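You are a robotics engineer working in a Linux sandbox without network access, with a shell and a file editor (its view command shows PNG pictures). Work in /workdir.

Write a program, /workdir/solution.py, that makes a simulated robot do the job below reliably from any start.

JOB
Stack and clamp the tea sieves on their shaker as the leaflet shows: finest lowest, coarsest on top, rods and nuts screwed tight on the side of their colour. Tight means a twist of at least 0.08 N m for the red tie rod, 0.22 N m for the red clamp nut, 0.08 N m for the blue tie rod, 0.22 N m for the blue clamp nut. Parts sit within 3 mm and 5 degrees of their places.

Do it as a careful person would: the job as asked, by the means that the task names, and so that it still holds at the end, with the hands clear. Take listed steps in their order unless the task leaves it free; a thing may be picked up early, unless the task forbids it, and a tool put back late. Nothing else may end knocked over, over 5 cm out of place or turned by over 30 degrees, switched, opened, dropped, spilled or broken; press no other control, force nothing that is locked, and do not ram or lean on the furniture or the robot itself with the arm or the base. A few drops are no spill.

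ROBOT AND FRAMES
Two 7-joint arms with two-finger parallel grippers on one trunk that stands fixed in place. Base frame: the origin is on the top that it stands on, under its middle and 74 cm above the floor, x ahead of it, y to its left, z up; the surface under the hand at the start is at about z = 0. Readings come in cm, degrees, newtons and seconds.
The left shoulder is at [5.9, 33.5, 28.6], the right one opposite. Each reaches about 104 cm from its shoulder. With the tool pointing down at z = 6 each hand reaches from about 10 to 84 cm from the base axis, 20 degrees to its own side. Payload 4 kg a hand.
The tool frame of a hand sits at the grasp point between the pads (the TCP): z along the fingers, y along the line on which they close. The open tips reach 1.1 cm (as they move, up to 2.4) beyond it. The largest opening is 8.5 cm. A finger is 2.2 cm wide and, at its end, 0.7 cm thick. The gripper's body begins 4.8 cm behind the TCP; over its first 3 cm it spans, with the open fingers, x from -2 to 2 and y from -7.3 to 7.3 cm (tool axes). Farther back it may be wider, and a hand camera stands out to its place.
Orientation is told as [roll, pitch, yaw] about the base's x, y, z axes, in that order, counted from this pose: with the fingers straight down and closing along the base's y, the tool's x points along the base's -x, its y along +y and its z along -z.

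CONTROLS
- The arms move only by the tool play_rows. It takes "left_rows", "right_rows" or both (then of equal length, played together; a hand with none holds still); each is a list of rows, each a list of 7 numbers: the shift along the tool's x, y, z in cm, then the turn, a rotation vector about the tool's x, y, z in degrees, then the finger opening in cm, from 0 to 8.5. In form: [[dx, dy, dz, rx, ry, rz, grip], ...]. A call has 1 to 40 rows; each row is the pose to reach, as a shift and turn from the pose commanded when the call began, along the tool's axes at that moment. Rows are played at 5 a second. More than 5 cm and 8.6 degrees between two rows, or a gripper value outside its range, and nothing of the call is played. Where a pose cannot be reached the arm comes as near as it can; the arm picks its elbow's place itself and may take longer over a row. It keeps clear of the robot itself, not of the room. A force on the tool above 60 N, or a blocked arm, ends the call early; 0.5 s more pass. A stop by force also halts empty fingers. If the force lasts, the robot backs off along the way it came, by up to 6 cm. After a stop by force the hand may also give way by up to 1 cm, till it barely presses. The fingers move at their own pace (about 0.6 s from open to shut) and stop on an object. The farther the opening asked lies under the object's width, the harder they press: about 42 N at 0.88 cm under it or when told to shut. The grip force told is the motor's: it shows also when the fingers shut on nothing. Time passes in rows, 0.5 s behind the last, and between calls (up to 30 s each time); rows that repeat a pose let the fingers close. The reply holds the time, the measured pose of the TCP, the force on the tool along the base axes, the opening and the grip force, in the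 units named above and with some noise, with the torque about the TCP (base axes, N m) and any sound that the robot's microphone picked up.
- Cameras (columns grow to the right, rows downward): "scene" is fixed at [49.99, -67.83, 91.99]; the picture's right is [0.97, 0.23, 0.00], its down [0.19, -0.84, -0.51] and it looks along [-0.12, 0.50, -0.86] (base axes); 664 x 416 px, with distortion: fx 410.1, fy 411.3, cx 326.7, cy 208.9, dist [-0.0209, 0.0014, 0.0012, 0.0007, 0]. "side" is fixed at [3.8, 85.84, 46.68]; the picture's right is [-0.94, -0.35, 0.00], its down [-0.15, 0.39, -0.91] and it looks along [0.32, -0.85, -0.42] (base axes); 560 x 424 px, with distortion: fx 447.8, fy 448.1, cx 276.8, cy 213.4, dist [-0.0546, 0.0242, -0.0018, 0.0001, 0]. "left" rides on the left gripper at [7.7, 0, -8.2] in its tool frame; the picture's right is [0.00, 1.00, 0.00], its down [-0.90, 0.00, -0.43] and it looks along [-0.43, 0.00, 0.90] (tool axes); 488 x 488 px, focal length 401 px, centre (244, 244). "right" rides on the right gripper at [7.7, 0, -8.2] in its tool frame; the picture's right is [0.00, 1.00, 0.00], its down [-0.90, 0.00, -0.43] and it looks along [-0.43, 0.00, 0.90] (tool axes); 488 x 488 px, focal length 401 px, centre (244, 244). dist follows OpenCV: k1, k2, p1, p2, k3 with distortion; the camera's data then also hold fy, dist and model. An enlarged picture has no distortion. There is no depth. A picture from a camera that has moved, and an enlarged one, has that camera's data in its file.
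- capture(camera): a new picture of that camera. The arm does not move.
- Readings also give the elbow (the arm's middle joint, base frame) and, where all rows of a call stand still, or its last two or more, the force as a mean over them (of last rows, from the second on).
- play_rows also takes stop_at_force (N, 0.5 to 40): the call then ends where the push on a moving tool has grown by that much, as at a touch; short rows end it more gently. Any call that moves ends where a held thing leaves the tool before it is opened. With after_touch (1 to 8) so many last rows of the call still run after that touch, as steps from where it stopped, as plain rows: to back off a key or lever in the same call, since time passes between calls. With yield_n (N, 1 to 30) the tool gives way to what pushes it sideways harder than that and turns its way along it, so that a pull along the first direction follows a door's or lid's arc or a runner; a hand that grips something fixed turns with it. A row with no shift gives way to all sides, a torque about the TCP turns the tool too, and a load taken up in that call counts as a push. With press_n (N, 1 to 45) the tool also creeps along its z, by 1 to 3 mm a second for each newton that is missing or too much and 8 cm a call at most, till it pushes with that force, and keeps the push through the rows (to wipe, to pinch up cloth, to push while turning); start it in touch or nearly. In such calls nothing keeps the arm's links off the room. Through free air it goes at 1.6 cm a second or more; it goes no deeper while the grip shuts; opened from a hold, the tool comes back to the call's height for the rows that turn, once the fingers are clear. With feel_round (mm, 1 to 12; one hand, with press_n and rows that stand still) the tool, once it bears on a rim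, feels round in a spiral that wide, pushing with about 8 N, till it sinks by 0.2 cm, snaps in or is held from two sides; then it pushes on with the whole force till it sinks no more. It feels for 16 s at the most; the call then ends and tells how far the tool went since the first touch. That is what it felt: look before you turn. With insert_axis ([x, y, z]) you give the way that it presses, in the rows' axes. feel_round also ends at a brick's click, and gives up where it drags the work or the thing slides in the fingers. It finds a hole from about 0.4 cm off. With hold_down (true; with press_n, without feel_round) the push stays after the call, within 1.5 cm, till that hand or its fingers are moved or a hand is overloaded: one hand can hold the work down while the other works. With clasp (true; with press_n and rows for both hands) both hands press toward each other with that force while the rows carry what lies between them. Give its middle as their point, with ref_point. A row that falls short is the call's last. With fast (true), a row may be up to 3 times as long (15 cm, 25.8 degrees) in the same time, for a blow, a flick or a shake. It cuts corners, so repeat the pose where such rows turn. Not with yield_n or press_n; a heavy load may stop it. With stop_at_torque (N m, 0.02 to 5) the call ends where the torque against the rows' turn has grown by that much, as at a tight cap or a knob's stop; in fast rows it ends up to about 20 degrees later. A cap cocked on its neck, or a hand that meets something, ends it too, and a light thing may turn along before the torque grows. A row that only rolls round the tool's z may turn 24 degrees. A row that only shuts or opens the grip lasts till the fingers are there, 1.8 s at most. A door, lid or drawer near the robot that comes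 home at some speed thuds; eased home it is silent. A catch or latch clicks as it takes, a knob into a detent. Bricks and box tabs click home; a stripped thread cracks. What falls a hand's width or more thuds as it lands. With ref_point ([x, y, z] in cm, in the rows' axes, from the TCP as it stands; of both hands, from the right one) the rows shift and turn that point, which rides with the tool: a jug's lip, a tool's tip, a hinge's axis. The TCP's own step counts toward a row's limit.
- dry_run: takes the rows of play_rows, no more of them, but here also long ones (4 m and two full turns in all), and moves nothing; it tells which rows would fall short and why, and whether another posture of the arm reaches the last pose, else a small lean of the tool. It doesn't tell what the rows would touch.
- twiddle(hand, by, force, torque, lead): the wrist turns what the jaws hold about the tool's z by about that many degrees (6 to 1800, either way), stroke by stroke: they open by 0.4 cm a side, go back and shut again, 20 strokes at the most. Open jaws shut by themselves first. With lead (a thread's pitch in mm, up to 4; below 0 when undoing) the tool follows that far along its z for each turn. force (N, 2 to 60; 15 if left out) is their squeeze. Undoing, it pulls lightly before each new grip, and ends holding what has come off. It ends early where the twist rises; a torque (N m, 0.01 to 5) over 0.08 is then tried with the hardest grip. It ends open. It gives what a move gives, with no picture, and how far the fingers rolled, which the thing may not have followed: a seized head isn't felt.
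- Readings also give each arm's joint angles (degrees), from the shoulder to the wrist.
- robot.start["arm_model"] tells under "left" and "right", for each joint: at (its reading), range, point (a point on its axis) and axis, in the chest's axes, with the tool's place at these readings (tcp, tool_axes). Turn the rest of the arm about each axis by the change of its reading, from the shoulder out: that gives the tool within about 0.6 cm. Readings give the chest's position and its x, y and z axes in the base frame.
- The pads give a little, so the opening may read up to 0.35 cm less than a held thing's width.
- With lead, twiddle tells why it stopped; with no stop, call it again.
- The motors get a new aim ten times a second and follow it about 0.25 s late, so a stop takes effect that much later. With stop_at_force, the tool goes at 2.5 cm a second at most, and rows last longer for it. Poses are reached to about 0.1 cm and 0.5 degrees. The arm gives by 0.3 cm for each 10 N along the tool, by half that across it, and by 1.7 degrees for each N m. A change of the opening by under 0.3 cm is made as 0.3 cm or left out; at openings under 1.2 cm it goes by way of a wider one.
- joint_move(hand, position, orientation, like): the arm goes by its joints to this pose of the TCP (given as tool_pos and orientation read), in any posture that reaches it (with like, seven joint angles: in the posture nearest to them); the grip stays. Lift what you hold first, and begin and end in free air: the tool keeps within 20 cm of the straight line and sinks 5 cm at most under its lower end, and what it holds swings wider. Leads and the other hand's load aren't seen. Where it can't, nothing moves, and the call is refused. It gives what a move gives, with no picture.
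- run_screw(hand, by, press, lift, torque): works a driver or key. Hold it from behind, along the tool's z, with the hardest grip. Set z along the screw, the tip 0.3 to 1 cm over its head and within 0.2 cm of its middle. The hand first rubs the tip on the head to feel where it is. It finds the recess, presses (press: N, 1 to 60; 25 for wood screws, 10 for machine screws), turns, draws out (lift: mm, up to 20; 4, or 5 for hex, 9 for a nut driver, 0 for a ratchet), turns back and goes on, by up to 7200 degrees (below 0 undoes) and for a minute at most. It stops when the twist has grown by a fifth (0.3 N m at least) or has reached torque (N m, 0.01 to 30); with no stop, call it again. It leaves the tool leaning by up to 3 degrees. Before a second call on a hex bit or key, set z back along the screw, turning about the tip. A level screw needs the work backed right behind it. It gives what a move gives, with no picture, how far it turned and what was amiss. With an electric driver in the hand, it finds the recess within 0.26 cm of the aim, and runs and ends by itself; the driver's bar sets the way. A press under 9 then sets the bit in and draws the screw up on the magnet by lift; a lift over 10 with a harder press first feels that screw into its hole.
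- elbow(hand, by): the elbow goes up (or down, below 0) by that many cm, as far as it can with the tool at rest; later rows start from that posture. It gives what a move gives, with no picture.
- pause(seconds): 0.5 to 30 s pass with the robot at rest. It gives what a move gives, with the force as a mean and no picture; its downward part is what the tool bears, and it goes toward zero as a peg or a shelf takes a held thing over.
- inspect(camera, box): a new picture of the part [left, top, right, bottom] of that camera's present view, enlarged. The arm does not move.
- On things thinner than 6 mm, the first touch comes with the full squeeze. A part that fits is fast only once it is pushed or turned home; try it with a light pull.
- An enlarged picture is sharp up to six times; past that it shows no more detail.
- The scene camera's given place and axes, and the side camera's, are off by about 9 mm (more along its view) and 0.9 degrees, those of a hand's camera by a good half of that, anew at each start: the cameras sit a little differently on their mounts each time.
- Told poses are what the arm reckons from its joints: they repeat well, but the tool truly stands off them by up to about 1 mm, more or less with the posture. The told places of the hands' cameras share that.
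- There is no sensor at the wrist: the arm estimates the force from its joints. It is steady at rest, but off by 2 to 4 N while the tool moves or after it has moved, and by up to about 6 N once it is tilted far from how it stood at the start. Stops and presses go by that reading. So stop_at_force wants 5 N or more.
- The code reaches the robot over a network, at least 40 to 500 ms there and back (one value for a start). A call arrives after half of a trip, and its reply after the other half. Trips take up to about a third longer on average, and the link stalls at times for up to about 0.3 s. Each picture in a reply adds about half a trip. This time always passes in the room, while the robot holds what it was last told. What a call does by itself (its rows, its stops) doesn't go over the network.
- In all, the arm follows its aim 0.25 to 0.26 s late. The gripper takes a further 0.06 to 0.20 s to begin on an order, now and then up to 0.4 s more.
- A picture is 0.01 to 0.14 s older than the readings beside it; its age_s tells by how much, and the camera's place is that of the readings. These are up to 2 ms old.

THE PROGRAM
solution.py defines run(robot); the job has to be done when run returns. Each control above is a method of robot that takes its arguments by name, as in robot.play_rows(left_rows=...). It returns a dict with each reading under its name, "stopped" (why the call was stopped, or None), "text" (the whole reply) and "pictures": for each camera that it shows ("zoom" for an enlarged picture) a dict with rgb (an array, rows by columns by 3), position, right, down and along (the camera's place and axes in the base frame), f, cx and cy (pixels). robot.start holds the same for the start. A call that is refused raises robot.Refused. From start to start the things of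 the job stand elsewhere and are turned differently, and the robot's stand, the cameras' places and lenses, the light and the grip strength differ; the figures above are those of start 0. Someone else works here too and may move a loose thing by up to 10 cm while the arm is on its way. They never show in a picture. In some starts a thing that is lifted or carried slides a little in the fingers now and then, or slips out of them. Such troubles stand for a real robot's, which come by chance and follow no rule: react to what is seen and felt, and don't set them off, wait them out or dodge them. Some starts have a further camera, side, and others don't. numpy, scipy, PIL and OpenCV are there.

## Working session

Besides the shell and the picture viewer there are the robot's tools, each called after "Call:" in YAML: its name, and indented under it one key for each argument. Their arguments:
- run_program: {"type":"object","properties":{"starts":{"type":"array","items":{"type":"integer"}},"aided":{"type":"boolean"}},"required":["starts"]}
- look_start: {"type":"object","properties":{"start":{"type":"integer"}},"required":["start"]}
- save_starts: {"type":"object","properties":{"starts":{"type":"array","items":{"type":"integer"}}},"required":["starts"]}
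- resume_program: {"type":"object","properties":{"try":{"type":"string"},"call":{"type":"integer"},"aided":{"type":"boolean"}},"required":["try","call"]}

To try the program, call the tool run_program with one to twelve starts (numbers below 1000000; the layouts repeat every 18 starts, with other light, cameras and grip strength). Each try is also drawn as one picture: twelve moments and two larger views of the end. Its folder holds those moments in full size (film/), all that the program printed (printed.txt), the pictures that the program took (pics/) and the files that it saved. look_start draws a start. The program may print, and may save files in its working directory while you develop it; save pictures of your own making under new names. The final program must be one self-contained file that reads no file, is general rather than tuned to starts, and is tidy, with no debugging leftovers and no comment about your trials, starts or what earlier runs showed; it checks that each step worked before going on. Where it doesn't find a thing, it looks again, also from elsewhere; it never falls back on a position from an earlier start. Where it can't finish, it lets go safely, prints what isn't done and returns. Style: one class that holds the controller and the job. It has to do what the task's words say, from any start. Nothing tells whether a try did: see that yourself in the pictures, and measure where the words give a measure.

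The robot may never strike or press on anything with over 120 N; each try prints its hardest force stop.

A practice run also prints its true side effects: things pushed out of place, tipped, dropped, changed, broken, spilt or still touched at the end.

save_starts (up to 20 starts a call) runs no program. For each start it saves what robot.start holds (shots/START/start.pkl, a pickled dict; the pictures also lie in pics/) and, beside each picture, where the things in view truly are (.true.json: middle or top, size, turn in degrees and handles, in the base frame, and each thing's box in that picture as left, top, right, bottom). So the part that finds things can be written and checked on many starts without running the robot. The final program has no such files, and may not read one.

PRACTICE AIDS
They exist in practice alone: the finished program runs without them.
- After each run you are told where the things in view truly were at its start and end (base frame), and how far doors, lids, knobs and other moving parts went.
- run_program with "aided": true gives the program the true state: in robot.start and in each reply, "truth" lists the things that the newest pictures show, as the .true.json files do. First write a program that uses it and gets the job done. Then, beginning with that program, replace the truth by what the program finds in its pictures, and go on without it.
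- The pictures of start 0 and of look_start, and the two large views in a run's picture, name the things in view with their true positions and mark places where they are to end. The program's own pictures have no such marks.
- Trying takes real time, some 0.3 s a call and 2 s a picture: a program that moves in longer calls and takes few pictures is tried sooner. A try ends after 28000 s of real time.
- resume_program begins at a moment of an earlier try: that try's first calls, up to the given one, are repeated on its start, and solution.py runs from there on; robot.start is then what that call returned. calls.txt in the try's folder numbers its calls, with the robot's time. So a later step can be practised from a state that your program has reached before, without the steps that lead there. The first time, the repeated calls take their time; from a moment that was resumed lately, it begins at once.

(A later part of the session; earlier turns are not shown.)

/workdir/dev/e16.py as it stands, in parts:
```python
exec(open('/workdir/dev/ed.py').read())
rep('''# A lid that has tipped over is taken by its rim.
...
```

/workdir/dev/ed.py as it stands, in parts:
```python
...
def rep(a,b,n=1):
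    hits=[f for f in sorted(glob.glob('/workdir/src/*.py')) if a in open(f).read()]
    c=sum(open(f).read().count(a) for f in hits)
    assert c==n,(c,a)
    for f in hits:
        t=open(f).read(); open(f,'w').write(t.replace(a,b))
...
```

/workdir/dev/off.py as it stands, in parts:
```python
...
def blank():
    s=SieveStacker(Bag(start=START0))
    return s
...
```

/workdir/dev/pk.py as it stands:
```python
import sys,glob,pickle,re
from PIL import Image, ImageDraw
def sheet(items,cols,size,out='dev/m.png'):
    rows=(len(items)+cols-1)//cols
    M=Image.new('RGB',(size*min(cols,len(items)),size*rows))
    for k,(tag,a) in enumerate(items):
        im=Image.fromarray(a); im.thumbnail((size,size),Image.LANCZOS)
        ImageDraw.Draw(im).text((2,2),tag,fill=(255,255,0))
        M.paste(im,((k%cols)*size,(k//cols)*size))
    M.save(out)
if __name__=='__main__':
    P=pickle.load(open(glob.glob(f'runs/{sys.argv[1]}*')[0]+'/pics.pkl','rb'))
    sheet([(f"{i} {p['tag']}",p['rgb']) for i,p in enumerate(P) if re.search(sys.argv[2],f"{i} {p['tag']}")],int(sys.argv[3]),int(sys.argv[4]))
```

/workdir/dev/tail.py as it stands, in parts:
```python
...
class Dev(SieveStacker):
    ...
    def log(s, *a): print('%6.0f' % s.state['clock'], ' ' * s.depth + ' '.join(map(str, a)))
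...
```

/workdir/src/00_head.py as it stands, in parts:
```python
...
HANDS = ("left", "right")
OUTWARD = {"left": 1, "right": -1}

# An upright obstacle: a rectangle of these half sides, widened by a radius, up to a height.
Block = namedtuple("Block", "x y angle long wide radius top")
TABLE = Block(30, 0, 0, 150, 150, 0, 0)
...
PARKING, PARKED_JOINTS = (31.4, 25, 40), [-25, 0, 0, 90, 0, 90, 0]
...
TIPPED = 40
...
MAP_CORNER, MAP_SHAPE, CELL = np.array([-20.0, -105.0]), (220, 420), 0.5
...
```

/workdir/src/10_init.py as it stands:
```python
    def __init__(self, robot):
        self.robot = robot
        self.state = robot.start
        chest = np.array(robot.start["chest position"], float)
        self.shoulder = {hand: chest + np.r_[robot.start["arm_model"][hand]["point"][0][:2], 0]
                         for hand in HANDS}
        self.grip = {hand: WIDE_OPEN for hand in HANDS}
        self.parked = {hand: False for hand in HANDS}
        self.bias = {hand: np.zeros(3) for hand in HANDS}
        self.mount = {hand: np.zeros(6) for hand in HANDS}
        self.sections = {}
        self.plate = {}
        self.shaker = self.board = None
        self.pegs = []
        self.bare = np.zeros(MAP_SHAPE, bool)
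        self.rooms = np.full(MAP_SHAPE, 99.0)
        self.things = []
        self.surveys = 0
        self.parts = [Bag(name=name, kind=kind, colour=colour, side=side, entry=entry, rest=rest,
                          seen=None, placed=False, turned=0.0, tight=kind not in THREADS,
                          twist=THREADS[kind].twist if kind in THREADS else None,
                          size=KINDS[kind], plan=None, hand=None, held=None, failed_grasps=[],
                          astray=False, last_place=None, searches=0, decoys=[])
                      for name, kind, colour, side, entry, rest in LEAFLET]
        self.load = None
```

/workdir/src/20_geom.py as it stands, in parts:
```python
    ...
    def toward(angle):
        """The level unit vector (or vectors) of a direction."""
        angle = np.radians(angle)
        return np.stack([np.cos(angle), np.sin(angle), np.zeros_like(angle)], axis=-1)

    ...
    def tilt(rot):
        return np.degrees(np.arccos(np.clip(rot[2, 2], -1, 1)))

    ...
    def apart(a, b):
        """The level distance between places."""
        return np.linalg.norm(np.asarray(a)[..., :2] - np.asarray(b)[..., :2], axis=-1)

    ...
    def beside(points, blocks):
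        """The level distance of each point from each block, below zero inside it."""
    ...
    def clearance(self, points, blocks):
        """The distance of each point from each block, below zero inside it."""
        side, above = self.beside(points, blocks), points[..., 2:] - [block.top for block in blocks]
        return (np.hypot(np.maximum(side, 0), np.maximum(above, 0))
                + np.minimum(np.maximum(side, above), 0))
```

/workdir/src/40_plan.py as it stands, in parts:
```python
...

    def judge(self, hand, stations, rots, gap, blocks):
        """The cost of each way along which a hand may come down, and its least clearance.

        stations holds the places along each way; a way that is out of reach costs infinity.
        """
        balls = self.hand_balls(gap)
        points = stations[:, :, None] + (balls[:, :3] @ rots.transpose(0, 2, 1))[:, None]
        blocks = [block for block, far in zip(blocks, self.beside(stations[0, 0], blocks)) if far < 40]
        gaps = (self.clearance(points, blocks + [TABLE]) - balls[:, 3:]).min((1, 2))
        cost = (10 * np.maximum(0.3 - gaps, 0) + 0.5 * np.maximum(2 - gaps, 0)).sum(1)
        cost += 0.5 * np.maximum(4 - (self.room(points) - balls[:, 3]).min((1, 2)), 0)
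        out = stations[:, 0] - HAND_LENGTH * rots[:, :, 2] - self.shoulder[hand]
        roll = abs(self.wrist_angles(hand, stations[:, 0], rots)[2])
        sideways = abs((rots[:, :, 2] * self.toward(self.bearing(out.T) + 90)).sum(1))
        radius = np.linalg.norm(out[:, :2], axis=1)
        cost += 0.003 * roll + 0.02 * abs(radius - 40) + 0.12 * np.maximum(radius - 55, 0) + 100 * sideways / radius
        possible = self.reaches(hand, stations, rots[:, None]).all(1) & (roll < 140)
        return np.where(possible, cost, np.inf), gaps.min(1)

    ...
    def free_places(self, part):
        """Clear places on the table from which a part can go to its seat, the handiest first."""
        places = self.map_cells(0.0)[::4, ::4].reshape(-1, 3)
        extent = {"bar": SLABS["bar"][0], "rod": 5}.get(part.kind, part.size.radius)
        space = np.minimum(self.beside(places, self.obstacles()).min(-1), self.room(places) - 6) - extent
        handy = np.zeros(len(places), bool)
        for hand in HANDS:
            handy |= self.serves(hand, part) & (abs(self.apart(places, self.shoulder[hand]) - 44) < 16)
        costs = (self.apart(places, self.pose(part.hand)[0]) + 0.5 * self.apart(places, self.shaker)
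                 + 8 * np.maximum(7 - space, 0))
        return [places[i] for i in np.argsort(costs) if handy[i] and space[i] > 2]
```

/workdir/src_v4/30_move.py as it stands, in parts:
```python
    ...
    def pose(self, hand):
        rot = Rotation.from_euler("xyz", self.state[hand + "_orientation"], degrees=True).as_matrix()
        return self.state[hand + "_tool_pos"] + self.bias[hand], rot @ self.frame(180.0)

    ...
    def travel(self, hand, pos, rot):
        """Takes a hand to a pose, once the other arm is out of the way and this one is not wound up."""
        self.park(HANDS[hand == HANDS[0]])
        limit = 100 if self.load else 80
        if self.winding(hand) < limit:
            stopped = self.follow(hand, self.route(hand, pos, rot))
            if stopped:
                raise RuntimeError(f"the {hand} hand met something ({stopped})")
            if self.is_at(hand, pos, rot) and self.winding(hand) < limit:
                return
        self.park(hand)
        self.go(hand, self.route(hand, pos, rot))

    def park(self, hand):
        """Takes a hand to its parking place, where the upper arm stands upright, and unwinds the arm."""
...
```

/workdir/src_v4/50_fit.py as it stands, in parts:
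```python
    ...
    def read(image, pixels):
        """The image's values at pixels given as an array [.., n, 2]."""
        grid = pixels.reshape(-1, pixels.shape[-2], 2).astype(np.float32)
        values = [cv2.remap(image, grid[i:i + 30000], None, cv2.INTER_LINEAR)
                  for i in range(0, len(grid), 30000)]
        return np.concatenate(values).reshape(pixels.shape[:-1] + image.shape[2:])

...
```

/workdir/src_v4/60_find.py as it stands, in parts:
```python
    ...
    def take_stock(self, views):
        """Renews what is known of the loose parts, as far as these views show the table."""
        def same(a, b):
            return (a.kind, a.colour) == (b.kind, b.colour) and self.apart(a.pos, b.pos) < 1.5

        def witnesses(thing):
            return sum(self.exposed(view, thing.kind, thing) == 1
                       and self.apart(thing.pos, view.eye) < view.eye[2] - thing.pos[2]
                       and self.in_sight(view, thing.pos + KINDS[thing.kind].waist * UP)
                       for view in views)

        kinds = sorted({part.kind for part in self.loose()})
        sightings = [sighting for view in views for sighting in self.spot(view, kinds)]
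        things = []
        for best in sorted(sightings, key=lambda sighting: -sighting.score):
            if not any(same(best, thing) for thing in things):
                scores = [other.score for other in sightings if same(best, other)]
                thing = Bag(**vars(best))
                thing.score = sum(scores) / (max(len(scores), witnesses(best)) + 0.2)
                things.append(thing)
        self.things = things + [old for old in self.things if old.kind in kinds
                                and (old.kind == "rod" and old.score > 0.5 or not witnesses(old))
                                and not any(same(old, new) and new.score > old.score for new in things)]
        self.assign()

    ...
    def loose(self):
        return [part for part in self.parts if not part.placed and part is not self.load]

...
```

Call:
run_program:
  starts: [3,6,9,11,14]
  aided: true

```text
start 3: the program ran to its end; ended at 1904 s after 824 calls; force stops 0; side effects: none; picture: runs/025_start3/film.png
truly, at the start (base frame, cm): steel receiver pan middle [55.7, 12.7, 1.3], turned -21.0 degrees; purple test sieve middle [35.0, 26.6, 1.3], turned -21.0 degrees; blue test sieve middle [15.1, 3.9, 1.3], turned 165.0 degrees; green test sieve middle [42.4, 42.3, 1.3], turned -121.0 degrees; yellow test sieve middle [21.8, 26.8, 1.3], turned 64.0 degrees; orange test sieve middle [33.1, 12.6, 1.3], turned 77.0 degrees; red test sieve middle [24.5, 39.1, 1.3], turned -107.0 degrees; sieve lid middle [53.7, 29.2, 1.4], turned 62.0 degrees; clamp bar middle [48.8, -7.1, 0.6], turned -103.0 degrees; rubber buffer middle [22.6, -5.2, 0.6], turned 117.0 degrees; brass washer middle [28.9, -21.2, 2.0], turned -85.0 degrees; rubber buffer middle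 [13.0, -7.9, 0.6], turned -150.0 degrees; brass washer middle [29.5, -27.2, 2.0], turned -85.0 degrees; red tie rod middle [37.0, -32.5, 10.1], turned -85.0 degrees; blue tie rod middle [37.6, -38.5, 10.1], turned -85.0 degrees; red clamp nut middle [19.6, -37.5, 0.8], turned 46.0 degrees
truly, at the end (base frame, cm): steel receiver pan middle [55.7, 12.7, 1.3], turned -21.0 degrees; purple test sieve middle [35.0, 27.0, 1.3], turned -25.0 degrees; blue test sieve middle [15.1, 3.9, 1.3], turned 165.0 degrees; green test sieve middle [42.4, 42.3, 1.3], turned -121.0 degrees; yellow test sieve middle [21.8, 26.8, 1.3], turned 64.0 degrees; orange test sieve middle [33.1, 12.6, 1.3], turned 77.0 degrees; red test sieve middle [24.5, 39.1, 1.3], turned -107.0 degrees; sieve lid middle [53.7, 29.2, 1.4], turned 62.0 degrees; clamp bar middle [48.8, -7.1, 0.6], turned -103.0 degrees; rubber buffer middle [22.6, -5.2, 0.6], turned 117.0 degrees; brass washer middle [28.9, -21.2, 2.0], turned -85.0 degrees; rubber buffer middle [13.0, -7.9, 0.6], turned -150.0 degrees; brass washer middle [29.5, -27.2, 2.0], turned -85.0 degrees; red tie rod middle [36.2, -59.1, 9.1], turned 155.0 degrees; blue tie rod middle [44.1, -53.0, 9.1], turned -110.0 degrees; red clamp nut middle [36.0, 28.4, 1.5], turned 25.0 degrees

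start 6: the program ran to its end; ended at 1952 s after 710 calls; force stops 0; side effects: none; picture: runs/025_start6/film.png
truly, at the start (base frame, cm): steel receiver pan middle [16.0, -22.4, 1.3], turned -159.0 degrees; purple test sieve middle [29.5, -4.7, 1.3], turned 86.0 degrees; blue test sieve middle [49.0, -6.3, 1.3], turned -176.0 degrees; green test sieve middle [53.5, 19.5, 1.3], turned 117.0 degrees; yellow test sieve middle [33.3, 9.4, 1.3], turned 96.0 degrees; orange test sieve middle [17.0, -10.6, 1.3], turned -27.0 degrees; red test sieve middle [14.7, 18.8, 1.3], turned 53.0 degrees; sieve lid middle [57.5, 6.7, 1.4], turned 163.0 degrees; clamp bar middle [51.4, -33.2, 0.6], turned 101.0 degrees; rubber buffer middle [40.5, -44.0, 0.6], turned 58.0 degrees; brass washer middle [23.9, -43.9, 2.0], turned -87.0 degrees; rubber buffer middle [8.7, -42.9, 0.6], turned 53.0 degrees; brass washer middle [24.2, -49.9, 2.0], turned -87.0 degrees; red tie rod middle [31.6, -55.5, 10.1], turned -87.0 degrees; blue tie rod middle [31.9, -61.4, 10.1], turned -87.0 degrees; red clamp nut middle [40.7, -49.0, 0.8], turned -79.0 degrees
truly, at the end (base frame, cm): steel receiver pan middle [16.0, -22.4, 1.3], turned -159.0 degrees; purple test sieve middle [29.5, -4.7, 1.3], turned 86.0 degrees; blue test sieve middle [48.8, -6.5, 1.3], turned -177.0 degrees; green test sieve middle [53.5, 19.5, 1.3], turned 117.0 degrees; yellow test sieve middle [33.3, 9.4, 1.3], turned 96.0 degrees; orange test sieve middle [17.0, -10.6, 1.3], turned -27.0 degrees; red test sieve middle [14.7, 18.8, 1.3], turned 53.0 degrees; sieve lid middle [58.5, 7.2, 1.4], turned 168.0 degrees; clamp bar middle [51.4, -33.2, 0.6], turned 101.0 degrees; rubber buffer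 middle [42.0, -44.5, 0.6], turned 75.0 degrees; brass washer middle [23.9, -43.9, 2.0], turned -87.0 degrees; rubber buffer middle [8.7, -42.9, 0.6], turned 53.0 degrees; brass washer middle [24.2, -49.9, 2.0], turned -87.0 degrees; red tie rod middle [37.9, 24.9, 9.1], turned 56.0 degrees; blue tie rod middle [44.0, -57.0, 9.1], turned 49.0 degrees; red clamp nut middle [44.9, 9.8, 0.8], turned 31.0 degrees

start 9: the program ran to its end; ended at 2049 s after 914 calls; force stops 0; side effects: none; picture: runs/025_start9/film.png
truly, at the start (base frame, cm): steel receiver pan middle [47.9, 5.5, 1.3], turned -91.0 degrees; purple test sieve middle [33.5, 8.2, 1.3], turned -38.0 degrees; blue test sieve middle [15.0, -8.2, 1.3], turned -155.0 degrees; green test sieve middle [31.2, 27.7, 1.3], turned -108.0 degrees; yellow test sieve middle [20.9, 10.9, 1.3], turned -43.0 degrees; orange test sieve middle [46.0, -34.4, 1.3], turned 57.0 degrees; red test sieve middle [8.7, 17.4, 1.3], turned -2.0 degrees; sieve lid middle [54.9, 19.6, 1.4], turned -128.0 degrees; clamp bar middle [42.3, -54.8, 0.6], turned 116.0 degrees; rubber buffer middle [54.0, -41.3, 0.6], turned 94.0 degrees; brass washer middle [23.4, -34.4, 2.0], turned -101.0 degrees; rubber buffer middle [22.6, -23.5, 0.6], turned 36.0 degrees; brass washer middle [22.2, -40.3, 2.0], turned -101.0 degrees; red tie rod middle [28.0, -47.5, 10.1], turned -101.0 degrees; blue tie rod middle [26.9, -53.4, 10.1], turned -101.0 degrees; red clamp nut middle [15.4, -17.9, 0.8], turned -49.0 degrees
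truly, at the end (base frame, cm): steel receiver pan middle [47.9, 5.5, 1.3], turned -91.0 degrees; purple test sieve middle [29.0, 3.2, 1.3], turned -29.0 degrees; blue test sieve middle [15.0, -8.2, 1.3], turned -155.0 degrees; green test sieve middle [31.8, 28.2, 1.3], turned -108.0 degrees; yellow test sieve middle [20.9, 10.9, 1.3], turned -43.0 degrees; orange test sieve middle [46.0, -34.4, 1.3], turned 57.0 degrees; red test sieve middle [8.7, 17.4, 1.3], turned -2.0 degrees; sieve lid middle [54.9, 19.6, 1.4], turned -128.0 degrees; clamp bar middle [42.4, -54.8, 0.6], turned 115.0 degrees; rubber buffer middle [54.0, -41.3, 0.6], turned 94.0 degrees; brass washer middle [23.3, -34.3, 2.0], turned -100.0 degrees; rubber buffer middle [22.6, -23.5, 0.6], turned 36.0 degrees; brass washer middle [22.2, -40.2, 2.0], turned -100.0 degrees; red tie rod middle [46.1, 37.0, 9.1], turned -146.0 degrees; blue tie rod middle [56.1, 38.9, 9.1], turned 35.0 degrees; red clamp nut middle [37.9, 11.0, 0.8], turned 80.0 degrees

start 11: the program ran to its end; ended at 1965 s after 863 calls; force stops 0; side effects: none; picture: runs/025_start11/film.png
truly, at the start (base frame, cm): steel receiver pan middle [49.1, 3.9, 1.3], turned -89.0 degrees; purple test sieve middle [33.0, 13.9, 1.3], turned -51.0 degrees; blue test sieve middle [50.7, -9.1, 1.3], turned -107.0 degrees; green test sieve middle [43.8, 33.3, 1.3], turned -70.0 degrees; yellow test sieve middle [14.2, 3.5, 1.3], turned -71.0 degrees; orange test sieve middle [35.8, 3.0, 1.3], turned -45.0 degrees; red test sieve middle [7.9, 19.7, 1.3], turned -1.0 degrees; sieve lid middle [50.7, 18.5, 1.4], turned 52.0 degrees; clamp bar middle [44.6, -44.4, 0.6], turned -90.0 degrees; rubber buffer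 middle [11.2, -19.5, 0.6], turned -48.0 degrees; brass washer middle [30.1, -38.2, 2.0], turned -100.0 degrees; rubber buffer middle [17.8, -34.4, 0.6], turned -54.0 degrees; brass washer middle [29.0, -44.1, 2.0], turned -100.0 degrees; red tie rod middle [34.8, -51.2, 10.1], turned -100.0 degrees; blue tie rod middle [33.8, -57.1, 10.1], turned -100.0 degrees; red clamp nut middle [51.3, -48.1, 0.8], turned 87.0 degrees
truly, at the end (base frame, cm): steel receiver pan middle [49.1, 3.9, 1.3], turned -89.0 degrees; purple test sieve middle [33.0, 13.9, 1.3], turned -51.0 degrees; blue test sieve middle [50.7, -9.1, 1.3], turned -107.0 degrees; green test sieve middle [43.9, 33.4, 1.3], turned -71.0 degrees; yellow test sieve middle [13.8, 4.0, 1.3], turned -73.0 degrees; orange test sieve middle [35.8, 3.0, 1.3], turned -45.0 degrees; red test sieve middle [7.9, 19.7, 1.3], turned -1.0 degrees; sieve lid middle [50.7, 18.5, 1.4], turned 52.0 degrees; clamp bar middle [44.5, -44.4, 0.6], turned -90.0 degrees; rubber buffer middle [11.2, -19.5, 0.6], turned -48.0 degrees; brass washer middle [30.1, -38.2, 2.0], turned -100.0 degrees; rubber buffer middle [24.7, -30.3, 0.6], turned -43.0 degrees; brass washer middle [29.0, -44.1, 2.0], turned -100.0 degrees; red tie rod middle [19.9, -19.0, 9.1], turned -94.0 degrees; blue tie rod middle [56.0, 36.9, 9.1], turned -58.0 degrees; red clamp nut middle [32.4, 15.3, 1.5], turned 89.0 degrees

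start 14: the program ran to its end; ended at 1926 s after 836 calls; force stops 0; side effects: none; picture: runs/025_start14/film.png
truly, at the start (base frame, cm): steel receiver pan middle [50.8, -4.6, 1.3], turned 114.0 degrees; purple test sieve middle [24.5, 30.8, 1.3], turned 100.0 degrees; blue test sieve middle [17.3, -11.7, 1.3], turned -121.0 degrees; green test sieve middle [39.9, 31.2, 1.3], turned 7.0 degrees; yellow test sieve middle [15.1, 7.6, 1.3], turned 10.0 degrees; orange test sieve middle [33.3, 6.1, 1.3], turned -34.0 degrees; red test sieve middle [27.5, 18.5, 1.3], turned -97.0 degrees; sieve lid middle [51.5, 14.2, 1.4], turned -51.0 degrees; clamp bar middle [48.1, -22.5, 0.6], turned 78.0 degrees; rubber buffer middle [14.1, -59.6, 0.6], turned -124.0 degrees; brass washer middle [26.5, -33.5, 2.0], turned -90.0 degrees; rubber buffer middle [41.7, -37.1, 0.6], turned -130.0 degrees; brass washer middle [26.5, -39.5, 2.0], turned -90.0 degrees; red tie rod middle [33.5, -45.5, 10.1], turned -90.0 degrees; blue tie rod middle [33.5, -51.5, 10.1], turned -90.0 degrees; red clamp nut middle [52.7, -35.5, 0.8], turned -98.0 degrees
truly, at the end (base frame, cm): steel receiver pan middle [50.8, -4.6, 1.3], turned 114.0 degrees; purple test sieve middle [24.5, 30.8, 1.3], turned 100.0 degrees; blue test sieve middle [17.3, -11.7, 1.3], turned -121.0 degrees; green test sieve middle [39.9, 31.2, 1.3], turned 7.0 degrees; yellow test sieve middle [15.1, 7.6, 1.3], turned 10.0 degrees; orange test sieve middle [33.3, 6.1, 1.3], turned -34.0 degrees; red test sieve middle [27.5, 18.5, 1.3], turned -97.0 degrees; sieve lid middle [51.5, 14.2, 1.4], turned -51.0 degrees; clamp bar middle [48.1, -22.5, 0.6], turned 78.0 degrees; rubber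 buffer middle [14.1, -59.6, 0.6], turned -124.0 degrees; brass washer middle [26.5, -33.5, 2.0], turned -90.0 degrees; rubber buffer middle [39.2, -30.9, 0.6], turned 7.0 degrees; brass washer middle [26.5, -39.5, 2.0], turned -103.0 degrees; red tie rod middle [54.1, 35.0, 9.1], turned -16.0 degrees; blue tie rod middle [45.9, -41.1, 9.1], turned 104.0 degrees; red clamp nut middle [53.9, -47.0, 0.8], turned 140.0 degrees
```

```bash
cd /workdir; python3 dev/ts.py '025*' 230
```

```text
## 025_start11

red tie rod @121: g0+ H0 
   toss@166(0) T92 n93,0.90 g80+ sd0 g0+ H0 
   toss@313(56) T92 n92,0.85 g55+ H0 sd0 
blue tie rod @388: g0+ H0 
   toss@422(0) T92 n93,0.90 g75+ sd0 g0+ H0 
   toss@566(33) T80 n82,1.11 g55+ sd0 g0+ H0 sd0 
nut of the red rod @685: g0+ H0 
   toss@721(32) T180 n180,0.90 g135+ sd90 T90 n90,0.93 g85+ sd20 T0 n0,1.04 g0+ H1 
   toss@1030(25) T0 [1486 FAILED time] 
nut of the blue rod @1488: g0+ H 
   toss@1521(48) n0,1.05 g0+ H 
   toss@1574(47) n180,1.02 g135+ sd90 n90,0.85 g65+ sd0 g0+ H 
   toss@1735(47) n180,1.09 g135+ sd90 n90,0.82 g70+ sd20 n0,0.98 g0+ H 
   toss@1952(27)
## 025_start14

red tie rod @129: g0+ H0 
   toss@177(0) T0 n0,1.07 g0+ H0 [red tie rod has left fingers] T0 n0,1.17 g0+ H0 
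   toss@259(0) T92 n90,1.07 g80+ sd0 g0+ H0 sd0 
blue tie rod @388: g0+ H0 
   toss@418(0) T92 n93,1.01 g75+ sd0 g0+ H0 
   toss@542(59) T89 n90,1.02 g50+ H1 sd0 
nut of the red rod @639: g0+ H0 
   toss@690(47) T0 n0,1.08 g0+ H0 
   toss@751(62) T0 n0,1.04 g0+ H0 
   toss@811(47) T180 n180,1.02 n180,0.85 g150+ sd90 T90 n81,0.87 g70+ sd20 T0 n0,1.07 g0+ H1 
   toss@1069(45) T180 n180,1.03 g135+ sd55 T0 n0,1.11 g0+ H0 sd0 
nut of the blue rod @1244: g-34+ sd0 g0+ H 
   toss@1323(30) n180,1.08 g135+ sd90 n90,0.83 g80+ sd20 n0,1.09 g0+ H 
   toss@1551(48) n90,1.09 g90+ sd35 n0,1.10 g0+ H 
   toss@1720(24) n0,1.04 g0+ H 
   toss@1771(27) n180,0.95 g130+ sd65 n0,1.09 g0+ H sd0
## 025_start3

red tie rod @149: g0+ H0 
   toss@199(0) T92 n91,0.90 g80+ sd0 g0+ H0 
   toss@346(30) T92 n93,1.01 g80+ sd90 T92 n92,0.94 g60+ sd0 g0+ H0 sd0 
blue tie rod @568: g0+ H0 
   toss@596(0) T0 n0,1.09 g0+ H0 
   toss@639(0) T0 n0,1.04 g0+ H0 sd0 
nut of the red rod @695: g-26+ H1 
   toss@733(25) T180 n180,1.08 g135+ sd90 T90 n90,0.80 [right hand did not get to its place (out of reach)] g85+ sd20 T0 n0,1.01 g0+ H1 
   toss@1001(31) T180 n180,1.01 g150+ sd90 T90 n88,0.72 g70+ sd20 T0 n0,1.04 g0+ H1 
   toss@1437(37) T90 n90,0.96 g0+ sd0 n90,0.85 g0+ sd0 n90,0.86 g0+ sd0 g70+ sd20 T0 [1899 FAILED time]
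## 025_start6

red tie rod @144: g0+ H0 
   toss@198(0) T92 n90,0.84 g45+ H0 
   toss@366(56) T0 n0,1.12 g0+ H0 sd0 
blue tie rod @438: [right hand did not get to its place (out of reach)] g0+ H0 
   toss@503(0) T92 n93,0.92 g75+ sd0 [right hand did not get to its place (out of reach)] T92 n95,0.86 n90,0.80 g80+ sd90 T92 n90,1.05 g65+ H0 [left hand did not get to its place (stopped in row] sd0 [972 FAILED time] 
nut of the red rod @975: g0+ H1 
   toss@1014(44) T0 n0,0.96 g-13+ H0 
   toss@1121(58) T180 n180,1.09 g135x g150+ sd90 T90 n90,0.87 g90+ sd35 T0 n0,1.10 g0+ H1 
   toss@1461(42) T0 n0,1.06 g0+ H0 
   toss@1548(21) T180 n180,1.05 g135+ sd90 T90 n90,0.85 g55+ sd0 g0+ H0 sd0 
nut of the blue rod @1803: g0+ H 
   toss@1870(45) n0,1.05 g0+ H 
   toss@1938(42)
## 025_start9

red tie rod @123: g0+ H0 
   toss@170(0) T92 n93,0.83 g70+ sd0 g0+ H0 
   toss@307(27) T92 n95,1.02 g55+ sd0 g0+ H0 sd0 
blue tie rod @460: g0+ H0 
   toss@489(0) T92 n93,0.92 g75+ sd0 g0+ H0 
   toss@609(57) T92 n92,0.94 g55+ H0 sd0 
nut of the red rod @717: g0+ H1 
   toss@752(62) T90 n90,0.94 g-30+ sd0 g0+ H1 
   toss@862(60) T90 n90,0.86 g45+ sd0 g0+ H1 
   toss@1007(64) T90 n90,0.80 g55+ sd0 g0+ H0 
   toss@1276(30) T0 n0,1.01 g0+ H1 sd0 
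nut of the blue rod @1320: g0+ H 
   toss@1360(45) n180,1.03 g140+ sd90 n90,0.81 g50+ sd0 g0+ H 
   toss@1617(46) n0,1.01 [left hand did not get to its place (stopped in row] g-26+ H 
   toss@1714(20) n180,0.91 g135+ sd90 n81,0.80 g85+ sd20 n0,1.09 g0+ H 
   toss@2037(48)
```

```bash
cd /workdir; grep -B7 -A2 "^Setback" runs/025_start6/log.txt | cut -c1-260; echo; grep -B6 -A2 "^Setback" runs/025_start9/log.txt | cut -c1-260; echo; grep -B5 -A1 "^Setback" runs/025_start3/log.txt | cut -c1-260
```

```text
   438 ===== blue tie rod call 173
   438 plan_grasp blue tie rod -> <hand=right heading=315.00 pitch=0 rot=h-45 t0.3 size=w13.0 cost=0.06 gap=11.00>
   445 stock [50] red_tie_rod:[38. 25. -0.]1.00
   448 measure view#51 rod <[ 31.76 -61.52   0.97] lean[-0.3  0.1]> 1.00 0.80 -> <[ 31.85 -61.49   0.99] lean[-0.  0.] sh0.88>
   448 plan_grasp blue tie rod -> <hand=right heading=315.00 pitch=0 rot=h-45 t0.0 size=w13.0 cost=0.04 gap=11.01>
   456 ! 182 right hand out of reach, approached as far as the arm can: row 9 (row 9: joint 1 at its end (1 is at the shoulder); short by 0.4 cm and 1.0 degrees) [-175.5, -35.2, -90.7, 95.7, 144.6, -84.9, -136.3] [ 31.98 -61.15  28.36]
   458 ! 183 right hand out of reach, approached as far as the arm can: row 3 (row 3: joint 1 at its end (1 is at the shoulder); short by 1.6 cm and 0.0 degrees) [-175.2, -41.3, -86.2, 100.2, 138.3, -84.1, -130.3] [ 31.97 -61.11  25.43]
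Setback: the right hand did not get to its place (out of reach)
   458 ===== blue tie rod call 183
   458 plan_grasp blue tie rod -> <hand=right heading=279.00 pitch=0 rot=h-81 t0.0 size=w13.0 cost=0.63 gap=11.00>
--
   578 ===== blue tie rod call 230
   580 held view#64 True [-12.29  -0.     5.49] [55.3 -0. ] sh0.80 gap 1.59 bias [-0.04 -0.04 -0.16]
   580 plan_set_down -> (<[46.  9.  0.] lean[0. 0.]>,326.40,0)
   594 held view#65 True [-12.2    0.01   5.6 ] [55.1 -0.1] sh0.77 gap 1.59 bias [-0.06 -0.05 -0.09]
   599 * 238 play_rows right [44.37 10.09 13.21] F [-1.7, -1.0, -0.1] gap 1.57 q7 -113.1 stopped in row 10 (right hand): ASKED; the co 
   602 ! 240 right hand out of reach, approached as far as the arm can: row 7 (row 7: the arm would meet the robot's body; short by 1.6 cm and 0.0 degrees) [103.6, 76.7, 55.5, 63.5, 16.6, 78.2, -110.9] [39.94 12.97 16.21]
   602 set_aside RAISED the right hand did not get to its place (out of reach)
Setback: the right hand did not get to its place (out of reach)
   602 ===== blue tie rod call 240
   604 ! 241 right hand out of reach, approached as far as the arm can: row 1 (row 1: the arm would meet the other arm; short by 1.9 cm and 0.0 degrees) [103.6, 76.6, 55.6, 63.5, 16.6, 78.3, -110.8] [39.95 12.96 16.32]
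--
   897 * 337 play_rows left [ 41.86 -59.06  31.21] F [-3.9, 3.5, -1.8] gap 1.57 q7 18.9  {'the left wrist leant on something, up to 4 N': ''}
   899 ! 338 left hand out of reach, approached as far as the arm can: row 1 (row 1: the arm would meet the other arm; short by 1.8 cm and 0.0 degrees) [67.1, 66.3, -5.1, 40.3, -14.6, -4.6, 18.9] [ 41.83 -59.14  30.28]
   902 * 339 play_rows left [ 44.86 -47.81  29.48] F [-1.2, -4.1, -5.4] gap 1.57 q7 18.0 stopped in row 11 (right hand): the arm was blocked (hand on the other arm); the commanded pose is now the measured one 
   904 * 340 play_rows left [ 44.26 -48.93  30.21] F [-1.4, 2.7, -2.2] gap 1.57 q7 15.9 stopped in row 4 (left hand): the arm was blocked (hand on the other arm); the commanded pose is now the measured one 
   914 joint_move left [67.9, 51.7, 5.1, 61.1, -19.5, 0.9, 15.9] -> [-15.7, -0.2, 9.6, 89.6, 0.0, 90.7, 0.1] 9.2 s
   931 * 343 play_rows left [ 44.46 -48.89  35.3 ] F [-6.0, 6.5, -1.9] gap 1.57 q7 -20.1 stopped in row 37 (right hand): the arm was blocked (hand on the other arm); the commanded pose is now the measured one 
   931 ! 343 left hand out of reach, approached as far as the arm can: row 36 (row 36: the arm would meet the other arm; short by 1.8 cm and 1.0 degrees) [62.1, 50.0, -1.3, 66.7, 21.2, -15.9, -20.1] [ 44.46 -48.89  35.3 ]
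Setback: the left hand did not get to its place (stopped in row 37 (right hand): the arm was blocked (hand on the other arm); the commanded pose is now the measured one)
   931 ===== blue tie rod call 343
   932 held view#94 True [-9.57  0.02  6.6 ] [51.9 -0.1] sh0.82 gap 1.57 bias [ 0.04 -0.04  0.  ]

  1666 note nut of the blue rod <[67.07 21.1   0.  ] lean[-0.  0.] sh0.66 m1.01> -> None
  1666 search nut of the blue rod -> None
  1666 plan_grasp nut of the blue rod -> <hand=left heading=252.00 pitch=0 rot=h-108 t0.0 size=w1.0 cost=5.68 gap=0.46>
  1675 measure view#199 nut <[67.07 21.1   0.  ] lean[-0.  0.]> 0.00 0.80 -> <[67.1  21.15 -0.01] lean[-0.1  0. ] sh0.69>
  1675 plan_grasp nut of the blue rod -> <hand=left heading=252.00 pitch=0 rot=h-108 t0.1 size=w1.0 cost=5.68 gap=0.45>
  1683 * 758 play_rows left [67.53 21.06  9.93] F [1.1, -0.2, -0.9] gap 4.91 q7 98.5 stopped in row 5 (left hand): ASKED; the comm 
Setback: the left hand did not get to its place (stopped in row 5 (left hand): the force on the tool changed by as much as was asked; the commanded pose now lies on the row's line, as far along as the tool got)
  1683 ===== nut of the blue rod call 758
  1683 plan_grasp nut of the blue rod -> <hand=left heading=189.00 pitch=-26 rot=h-171 t26.0 size=w1.0 cost=6.28 gap=0.44>

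   869 plan_grasp nut of the red rod -> <hand=right heading=-35.87 pitch=55 rot=h-36 t35.0 size=w1.0 cost=10.03 gap=0.73>
   882 measure view#100 nut <[ 45.5  -27.39   1.67] lean[52.7 72.9]> 0.00 0.80 -> <[ 45.65 -27.54   1.67] lean[52.5 73.1] sh0.69>
   882 plan_grasp nut of the red rod -> <hand=right heading=-35.66 pitch=50 rot=h-36 t40.0 size=w1.0 cost=10.25 gap=0.68>
   885 ! 395 right hand out of reach, approached as far as the arm can: row 7 (row 7: joint 6 at its end (1 is at the shoulder); short by 0.7 cm and 3.0 degrees) [-15.8, 49.5, -17.5, 44.9, -7.9, 117.7, -36.9] [ 52.75 -32.61  29.72]
   892 ! 397 right hand out of reach, approached as far as the arm can: row 15 (row 15: joint 6 at its end (1 is at the shoulder); short by 1.5 cm and 3.0 degrees) [-23.9, 52.3, -36.5, 45.3, 2.6, 117.6, -42.6] [ 52.25 -34.17  29.7 ]
Setback: the right hand did not get to its place (out of reach)
   892 ===== nut of the red rod call 397
```

```bash
cd /workdir; awk '$1>=1437 && $1<=1800' runs/025_start3/log.txt | grep -vE ' measure view|examine|strange|held view' | cut -c1-170 | head -60
```

```text
  1437 TOSS [ 22.   -23.    20.08] 37.656055280285976
  1439 * 612 play_rows left [ 21.98 -23.    19.96] F [-1.6, -0.7, 0.4] gap 8.52 q7 -12.4  {'heard': 'thud'}
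  1439 ===== nut of the red rod call 612
  1443 TRUTH [([25.7, -53.7, 1.6], 90)]
  1443 stock [161] red_tie_rod:[ 30. -55.  -0.]1.00 nut_of_the_red_rod:[ 25.2 -59.6  -0. ]0.39
  1450 stock [162] red_tie_rod:[ 30. -55.  -0.]1.00
  1461 stock [163] red_tie_rod:[ 30. -55.  -0.]1.00
  1469 stock [164] red_tie_rod:[ 30. -55.  -0.]1.00
  1475 stock [165] red_tie_rod:[ 30. -55.  -0.]1.00
  1486 stock [167] red_tie_rod:[ 30. -55.  -0.]1.00
  1493 stock [168] red_tie_rod:[ 30. -55.  -0.]1.00 purple_sieve:None
  1506 stock [169] red_tie_rod:[ 30. -55.  -0.]1.00 purple_sieve:None
  1517 stock [171] red_tie_rod:[ 30. -55.  -0.]1.00 purple_sieve:None
  1528 stock [173] red_tie_rod:[ 30. -55.  -0.]1.00 purple_sieve:None
  1535 note nut of the red rod <[ 24.91 -53.61   1.67] lean[-3.9 90. ] sh0.63 m0.96> -> None
  1535 search nut of the red rod -> None
  1535 plan_grasp nut of the red rod -> <hand=right heading=182.48 pitch=-100 rot=h-178 t9.9 size=w1.0 cost=27.96 gap=-0.34>
  1546 plan_grasp nut of the red rod -> <hand=right heading=182.96 pitch=-100 rot=h-177 t10.1 size=w1.0 cost=25.26 gap=-0.22>
  1546 plan_grasp red tie rod -> <hand=right heading=315.00 pitch=0 rot=h-45 t0.0 size=w13.0 cost=0.16 gap=8.68>
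  1554 stock [177] red_tie_rod:[ 30. -55.  -0.]1.00 purple_sieve:None nut_of_the_red_rod:None
  1557 plan_grasp red tie rod -> <hand=right heading=315.00 pitch=0 rot=h-45 t0.1 size=w13.0 cost=0.16 gap=8.64>
  1573 grasp red tie rod <hand=right heading=315.00 pitch=0 rot=h-45 t0.1 size=w13.0 cost=0.16 gap=8.64> -> True
  1574 plan_set_down -> (<[ 30. -55.   0.] lean[0. 0.]>,-42.51,0)
  1582 * 677 play_rows right [ 30.06 -55.1   14.27] F [0.4, 0.6, 0.9] gap 1.6 q7 -9.0 stopped in row 10 (right hand): ASKED; the co 
  1585 note red tie rod <[ 29.92 -55.02  -0.  ] lean[0. 0.]> -> None
  1585 set_aside -> None
  1589 stock [182] red_tie_rod:[ 29.9 -55.   -0. ]1.00 purple_sieve:None nut_of_the_red_rod:None
  1600 stock [184] red_tie_rod:[ 29.9 -55.   -0. ]1.00 purple_sieve:None nut_of_the_red_rod:None
  1615 stock [186] red_tie_rod:[ 29.9 -55.   -0. ]1.00 purple_sieve:None nut_of_the_red_rod:None
  1618 note nut of the red rod <[ 24.85 -53.56   1.67] lean[-4.7 89.8] sh0.55 m0.85> -> None
  1618 search nut of the red rod -> None
  1618 plan_grasp nut of the red rod -> <hand=right heading=182.98 pitch=-100 rot=h-177 t10.1 size=w1.0 cost=26.18 gap=-0.26>
  1625 plan_grasp nut of the red rod -> <hand=right heading=182.80 pitch=-100 rot=h-177 t10.0 size=w1.0 cost=26.93 gap=-0.30>
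  1625 plan_grasp red tie rod -> <hand=right heading=315.00 pitch=0 rot=h-45 t0.0 size=w13.0 cost=0.16 gap=8.72>
  1632 stock [189] red_tie_rod:[ 29.9 -55.   -0. ]1.00 purple_sieve:None nut_of_the_red_rod:None
  1635 plan_grasp red tie rod -> <hand=right heading=315.00 pitch=0 rot=h-45 t0.1 size=w13.0 cost=0.16 gap=8.68>
  1651 grasp red tie rod <hand=right heading=315.00 pitch=0 rot=h-45 t0.1 size=w13.0 cost=0.16 gap=8.68> -> True
  1652 plan_set_down -> (<[ 30. -55.   0.] lean[0. 0.]>,-42.51,0)
  1660 * 718 play_rows right [ 30.13 -55.15  14.31] F [0.4, 0.5, 1.1] gap 1.6 q7 -16.3 stopped in row 10 (right hand): ASKED; the co 
  1664 note red tie rod <[ 30.01 -55.07  -0.  ] lean[0. 0.]> -> None
  1664 set_aside -> None
  1668 stock [194] red_tie_rod:[ 30.  -55.1  -0. ]1.00 purple_sieve:None nut_of_the_red_rod:None
  1679 stock [196] red_tie_rod:[ 30.  -55.1  -0. ]1.00 purple_sieve:None nut_of_the_red_rod:[ 25.4 -53.6  -0. ]0.36
  1694 stock [198] red_tie_rod:[ 30.  -55.1  -0. ]1.00 purple_sieve:None nut_of_the_red_rod:None
  1697 note nut of the red rod <[ 24.85 -53.58   1.67] lean[-4.2 89.8] sh0.56 m0.86> -> None
  1697 search nut of the red rod -> None
  1697 plan_grasp nut of the red rod -> <hand=right heading=182.66 pitch=-100 rot=h-177 t10.1 size=w1.0 cost=24.51 gap=-0.18>
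  1704 plan_grasp nut of the red rod -> <hand=right heading=182.70 pitch=-100 rot=h-177 t10.0 size=w1.0 cost=24.32 gap=-0.17>
  1704 plan_grasp red tie rod -> <hand=right heading=315.00 pitch=0 rot=h-45 t0.0 size=w13.0 cost=0.15 gap=8.63>
  1712 stock [201] red_tie_rod:[ 30.  -55.1  -0. ]1.00 purple_sieve:None
  1714 plan_grasp red tie rod -> <hand=right heading=315.00 pitch=0 rot=h-45 t0.1 size=w13.0 cost=0.15 gap=8.57>
  1731 grasp red tie rod <hand=right heading=315.00 pitch=0 rot=h-45 t0.1 size=w13.0 cost=0.15 gap=8.57> -> True
  1732 plan_set_down -> (<[ 36. -59.   0.] lean[0. 0.]>,-40.92,0)
  1740 * 759 play_rows right [ 36.07 -59.07  14.22] F [0.9, -0.2, 1.1] gap 1.6 q7 -15.6 stopped in row 10 (right hand): ASKED; the co 
  1744 note red tie rod <[ 36.06 -59.03  -0.  ] lean[0. 0.]> -> None
  1744 set_aside -> None
  1744 plan_grasp nut of the red rod -> <hand=right heading=315.00 pitch=0 rot=h-45 t0.0 size=w1.0 cost=1.01 gap=0.46>
  1749 plan_grasp nut of the red rod -> <hand=right heading=1.86 pitch=70 rot=h2 t20.0 size=w1.0 cost=9.52 gap=0.33>
  1768 grasp nut of the red rod <hand=right heading=1.86 pitch=70 rot=h2 t20.0 size=w1.0 cost=9.52 gap=0.33> -> True
  1770 ===== nut of the red rod call 775
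```

```bash
cd /workdir; cat dev/off.py | head -40; python3 - <<'EOF'
import json,glob,numpy as np
for k in range(18):
    fs=glob.glob(f'/workdir/shots/{k}/pics/*.true.json')
    T={}
    for f in fs:
        d=json.load(open(f)); d=d if isinstance(d,list) else d.get('things',d)
        for t in d: T[t['name']]=t
    s=[t for n,t in T.items() if 'shaker' in n]
    print(k,[(t.get('centre') or t.get('top'),t.get('turn')) for t in s] if s else list(T)[:0])
EOF
grep -h "solve_mount" runs/0{1,2}*/log.txt | grep -o "middle=\[[^]]*\] angle=[-0-9.]*" | awk '{gsub(/[][=]/," "); printf "%d %d %d\n",$2,$3,$6}' | sort -k2 -n -u | tr '\n' ';'
```

```text
import glob,pickle,sys,time
sys.path.insert(0,'dev')
from pk import sheet
exec(''.join(open(f).read() for f in sorted(glob.glob('src/*.py'))))
np.set_printoptions(suppress=True,linewidth=200,precision=2)
START0=pickle.load(open('shots/0/start.pkl','rb'))
def blank():
    s=SieveStacker(Bag(start=START0))
    return s
def calibrated(run,verbose=False):
    s=blank(); A=pickle.load(open(run+'/pics.pkl','rb'))
    for h in HANDS:
        P=[p for p in A if p['tag']=='cal' and p['hand']==h]; t=time.time()
        r=s.solve_mount([s.make_view(h,p,8.5) for p in P],np.r_[P[0]['shaker'][0],5],P[0]['shaker'][1],np.zeros(6)); s.mount[h]=r.mount; s.plate[h]=(r.middle,r.angle); s.shaker=Block(*r.middle[:2],r.angle,10.2,7.4,0,5)
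        if verbose: print(run[-7:],h[0],r.mount,r.middle,'%.2f %.1f %.3f'%(r.angle,r.marks,r.spread),'%.1fs'%(time.time()-t))
    return s,A
def overlay(s,v,kind,f,up=1):
    im=cv2.resize(np.clip(v.rgb,0,255).astype(np.uint8),None,fx=up,fy=up,interpolation=cv2.INTER_CUBIC)
    e=s.outline(v,kind,f.pos,f.rot)
    if len(e[0]):
        px,n=s.draw(v,e,f.pos,f.rot)
        for p in (px+.5)*up-.5: cv2.circle(im,(int(p[0]*16),int(p[1]*16)),20,(0,255,255),-1,cv2.LINE_AA,4)
    return im
0 []
1 []
2 []
3 []
4 []
5 []
6 []
7 []
8 []
9 []
10 []
11 []
12 []
13 []
14 []
15 []
16 []
17 []awk: cmd. line:1: error: invalid collating element: /[][=]/
```

```bash
cd /workdir; cat > dev/shk.py <<'EOF'
exec(open('/workdir/dev/off.py').read())
import re
s=blank(); D={}
for f in sorted(glob.glob('runs/*/log.txt')):
    m=re.findall(r'middle=\[\s*(\S+)\s+(\S+)\s+\S+\s*\] angle=(\S+)',open(f).read())
    if m: D[int(f.split('start')[1].split('/')[0])%18]=list(map(float,m[-1]))
for k in sorted(D):
    x,y,a=D[k]; P=np.array([np.r_[x,y,0]+sd*7*s.toward(a) for sd in (1,0,-1)])
    out=[]
    for other in HANDS:
        az=25*OUTWARD[other]; mid=s.shoulder[other]+18*s.toward(az)
        out.append(s.beside(P,[Block(*mid[:2],az,18,0,0,99)])[:,0].round(0))
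    print(k,D[k],out)
EOF
python3 dev/shk.py
```

```text
0 [34.54, -4.98, 89.8] [array([40., 46., 53.]), array([44., 37., 31.])]
1 [34.48, 14.94, 90.13] [array([22., 28., 35.]), array([62., 55., 49.])]
2 [34.48, 4.94, 90.46] [array([31., 37., 44.]), array([53., 46., 40.])]
3 [34.51, -4.97, 90.45] [array([40., 46., 53.]), array([44., 37., 31.])]
4 [34.51, -5.01, 89.95] [array([40., 46., 53.]), array([44., 37., 31.])]
5 [29.39, -0.01, 90.02] [array([33., 40., 46.]), array([46., 40., 33.])]
6 [34.54, -25.02, 90.2] [array([58., 65., 71.]), array([26., 19., 13.])]
7 [34.54, 24.99, 89.67] [array([13., 19., 26.]), array([71., 65., 58.])]
8 [29.55, -19.99, 89.92] [array([52., 58., 64.]), array([28., 22., 15.])]
9 [34.5, -14.95, 89.97] [array([49., 55., 62.]), array([35., 28., 22.])]
10 [34.49, 14.96, 90.21] [array([22., 28., 35.]), array([62., 56., 49.])]
11 [34.54, -14.95, 90.05] [array([49., 56., 62.]), array([35., 28., 22.])]
12 [34.54, -15.01, 89.71] [array([49., 56., 62.]), array([35., 28., 22.])]
13 [34.49, -24.86, 90.23] [array([58., 64., 71.]), array([26., 19., 13.])]
14 [34.56, -14.93, 89.87] [array([49., 56., 62.]), array([35., 28., 22.])]
15 [34.57, -15.01, 89.98] [array([49., 56., 62.]), array([35., 28., 22.])]
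16 [34.51, 4.99, 90.06] [array([31., 37., 44.]), array([53., 46., 40.])]
17 [34.5, -15.04, 89.85] [array([49., 56., 62.]), array([35., 28., 22.])]
```

```bash
cd /workdir; cat > dev/e17.py <<'EOF'
exec(open('/workdir/dev/ed.py').read())
rep('''OUTWARD = {"left": 1, "right": -1}
''','''OTHER = {"left": "right", "right": "left"}
OUTWARD = {"left": 1, "right": -1}
''')
rep('self.park(HANDS[hand == HANDS[0]])','self.park(OTHER[hand])')
rep('''    def judge(self, hand, stations, rots, gap, blocks):''','''    def idle_arm(self, hand):
        """The block that an arm takes up while it is parked."""
        azimuth = PARKING[1] * OUTWARD[hand]
        return Block(*(self.shoulder[hand] + 18 * self.toward(azimuth))[:2], azimuth, 18, 0, 5.5, 99)

    def judge(self, hand, stations, rots, gap, blocks):''')
rep('''        gaps = (self.clearance(points, blocks + [TABLE]) - balls[:, 3:]).min((1, 2))
''','''        blocks += [TABLE, self.idle_arm(OTHER[hand])]
        gaps = (self.clearance(points, blocks) - balls[:, 3:]).min((1, 2))
''')
rep('''        self.things = things + [old for old in self.things if old.kind in kinds
                                and (old.kind == "rod" and old.score > 0.5 or not witnesses(old))
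''','''        self.things = things + [old for old in self.things if old.kind in kinds and may_be_missed(old)
''')
rep('''        kinds = sorted({part.kind for part in self.loose()})
''','''        def may_be_missed(thing):
            return (self.tilt(thing.rot) > TIPPED or (thing.kind == "rod" and thing.score > 0.5)
                    or not witnesses(thing))

        kinds = sorted({part.kind for part in self.loose()})
''')
rep('''        costs = (self.apart(places, self.pose(part.hand)[0]) + 0.5 * self.apart(places, self.shaker)
                 + 8 * np.maximum(7 - space, 0))''','''        bare = CELL * ndimage.distance_transform_edt(self.bare)[::4, ::4].ravel() - part.size.radius
        costs = (self.apart(places, self.pose(part.hand)[0]) + 0.5 * self.apart(places, self.shaker)
                 + 8 * np.maximum(7 - space, 0) + 15 * np.maximum(2 - bare, 0))''')
rep('''        self.load = None
''','''        self.load = None
''',2)
EOF
python3 dev/e17.py; sed -i '1i\\' src/20_geom.py; head -3 src/20_geom.py; head -2 src/50_fit.py; tail -2 src/40_plan.py | cat -A | cut -c1-50; tail -2 src/50_fit.py | cat -A | cut -c1-50; cat src/*.py | awk 'length($0)>108 {print length($0)": "$0}'
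```

```text
    # ------------------------------------------------------------------ geometry

    # ------------------------------------------------------------------ pictures and outlines

                 + 8 * np.maximum(7 - space, 0) + 
        return [places[i] for i in np.argsort(cost
        return 2.4 - 5.715 + np.sqrt(5.715 ** 2 - 
$
113:             while values[2] > max(start[2], end[2]) and self.stretch(hand, *self.from_polar(hand, *values)) > 72:
116:         cost += 0.003 * roll + 0.02 * abs(radius - 40) + 0.12 * np.maximum(radius - 55, 0) + 100 * sideways / radius
109:         return self.reaches(hand, over + (part.entry if part.kind == "rod" else TIP_Z) * UP, self.frame(0.0))
109:                 heading, cost = self.plan_release(headings, [(pos + 0.3 * UP, rot) for pos, rot in poses], 6)
115:                            key=lambda pose: -pose.share * pose.size ** 0.4 * (1 if pose.rot[2, 2] > -0.7 else 0.9))
113:                     sightings += [Bag(kind=kind, colour=colour, score=credit * score, pos=pose.pos, rot=pose.rot)
111:         return [Block(*middle[:2], self.bearing(pose.rot[:, 2]), size.height / 2 * slant, 0, size.radius, top)]
109:         """The pose of a part near a given one: resting squarely on the ground at that height, or leaning."""
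113:         square = Bag(rot=self.turn(self.lean_of(free.rot[:, 2]) * (90 * round(tilt / 90) / tilt - 1)) @ free.rot)
117:         found = self.measure(view, part.kind, seen, self.ground_under(part, seen) + COLLAR * self.on_peg(part), span)
109:         if found.share < 0.4 or (part.astray and self.merit(view, part, found) < 0.5 - 0.08 * part.searches):
118:             rots = [self.turn(tilt * self.toward(angle)) for tilt in range(60, 115, 10) for angle in range(0, 360, 5)]
109:                     for angle in np.linspace(0, 360, 1 + int(15 * np.sin(np.radians(tilt))), endpoint=False)]
120:             hunches.append((middle, [(pose.pos, pose.rot)] if part.kind == "rod" else self.postures(part.kind, middle)))
109:         twins = [other.seen.pos for other in self.parts if other.placed and other.size.radius == size.radius]
112:         outside = cv2.fillConvexPoly(np.ones(view.rgb.shape[:2], np.uint8), cv2.convexHull(np.int32(pixels)), 0)
110:         away = ndimage.distance_transform_edt(outside) * np.linalg.norm(pose.pos - view.eye) / view.lens[0, 0]
121:         doubts = (part.kind not in LONG and hover < -1.5, size.radius < 2 and part.kind not in LONG and abs(hover) > 0.3,
109:         finds = [self.examine(view.hand, part, place, guesses) for place, guesses in self.hunches(view, part)
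109:         pos, rot = max((self.grasp_pose(part, heading, plan.pitch) for heading in self.grasp_headings(part)),
111:         turns = {"sieve": BETWEEN_RODS, "lid": BETWEEN_RODS, "bar": (0, 180)}.get(part.kind, range(0, 360, 15))
112:         return self.plan_release(headings, [self.carrying_pose(seat, heading) for heading in headings], rise)[0]
115:             seat.pos[:2] = high.pos[:2] = self.measure_tip(hand, part.side, *self.carrying_pose(high, heading))[:2]
109:             found = self.measure(self.look_at(hand, part.kind, seat, 1.2), part.kind, seat, seat.pos[2], 0.6)
```

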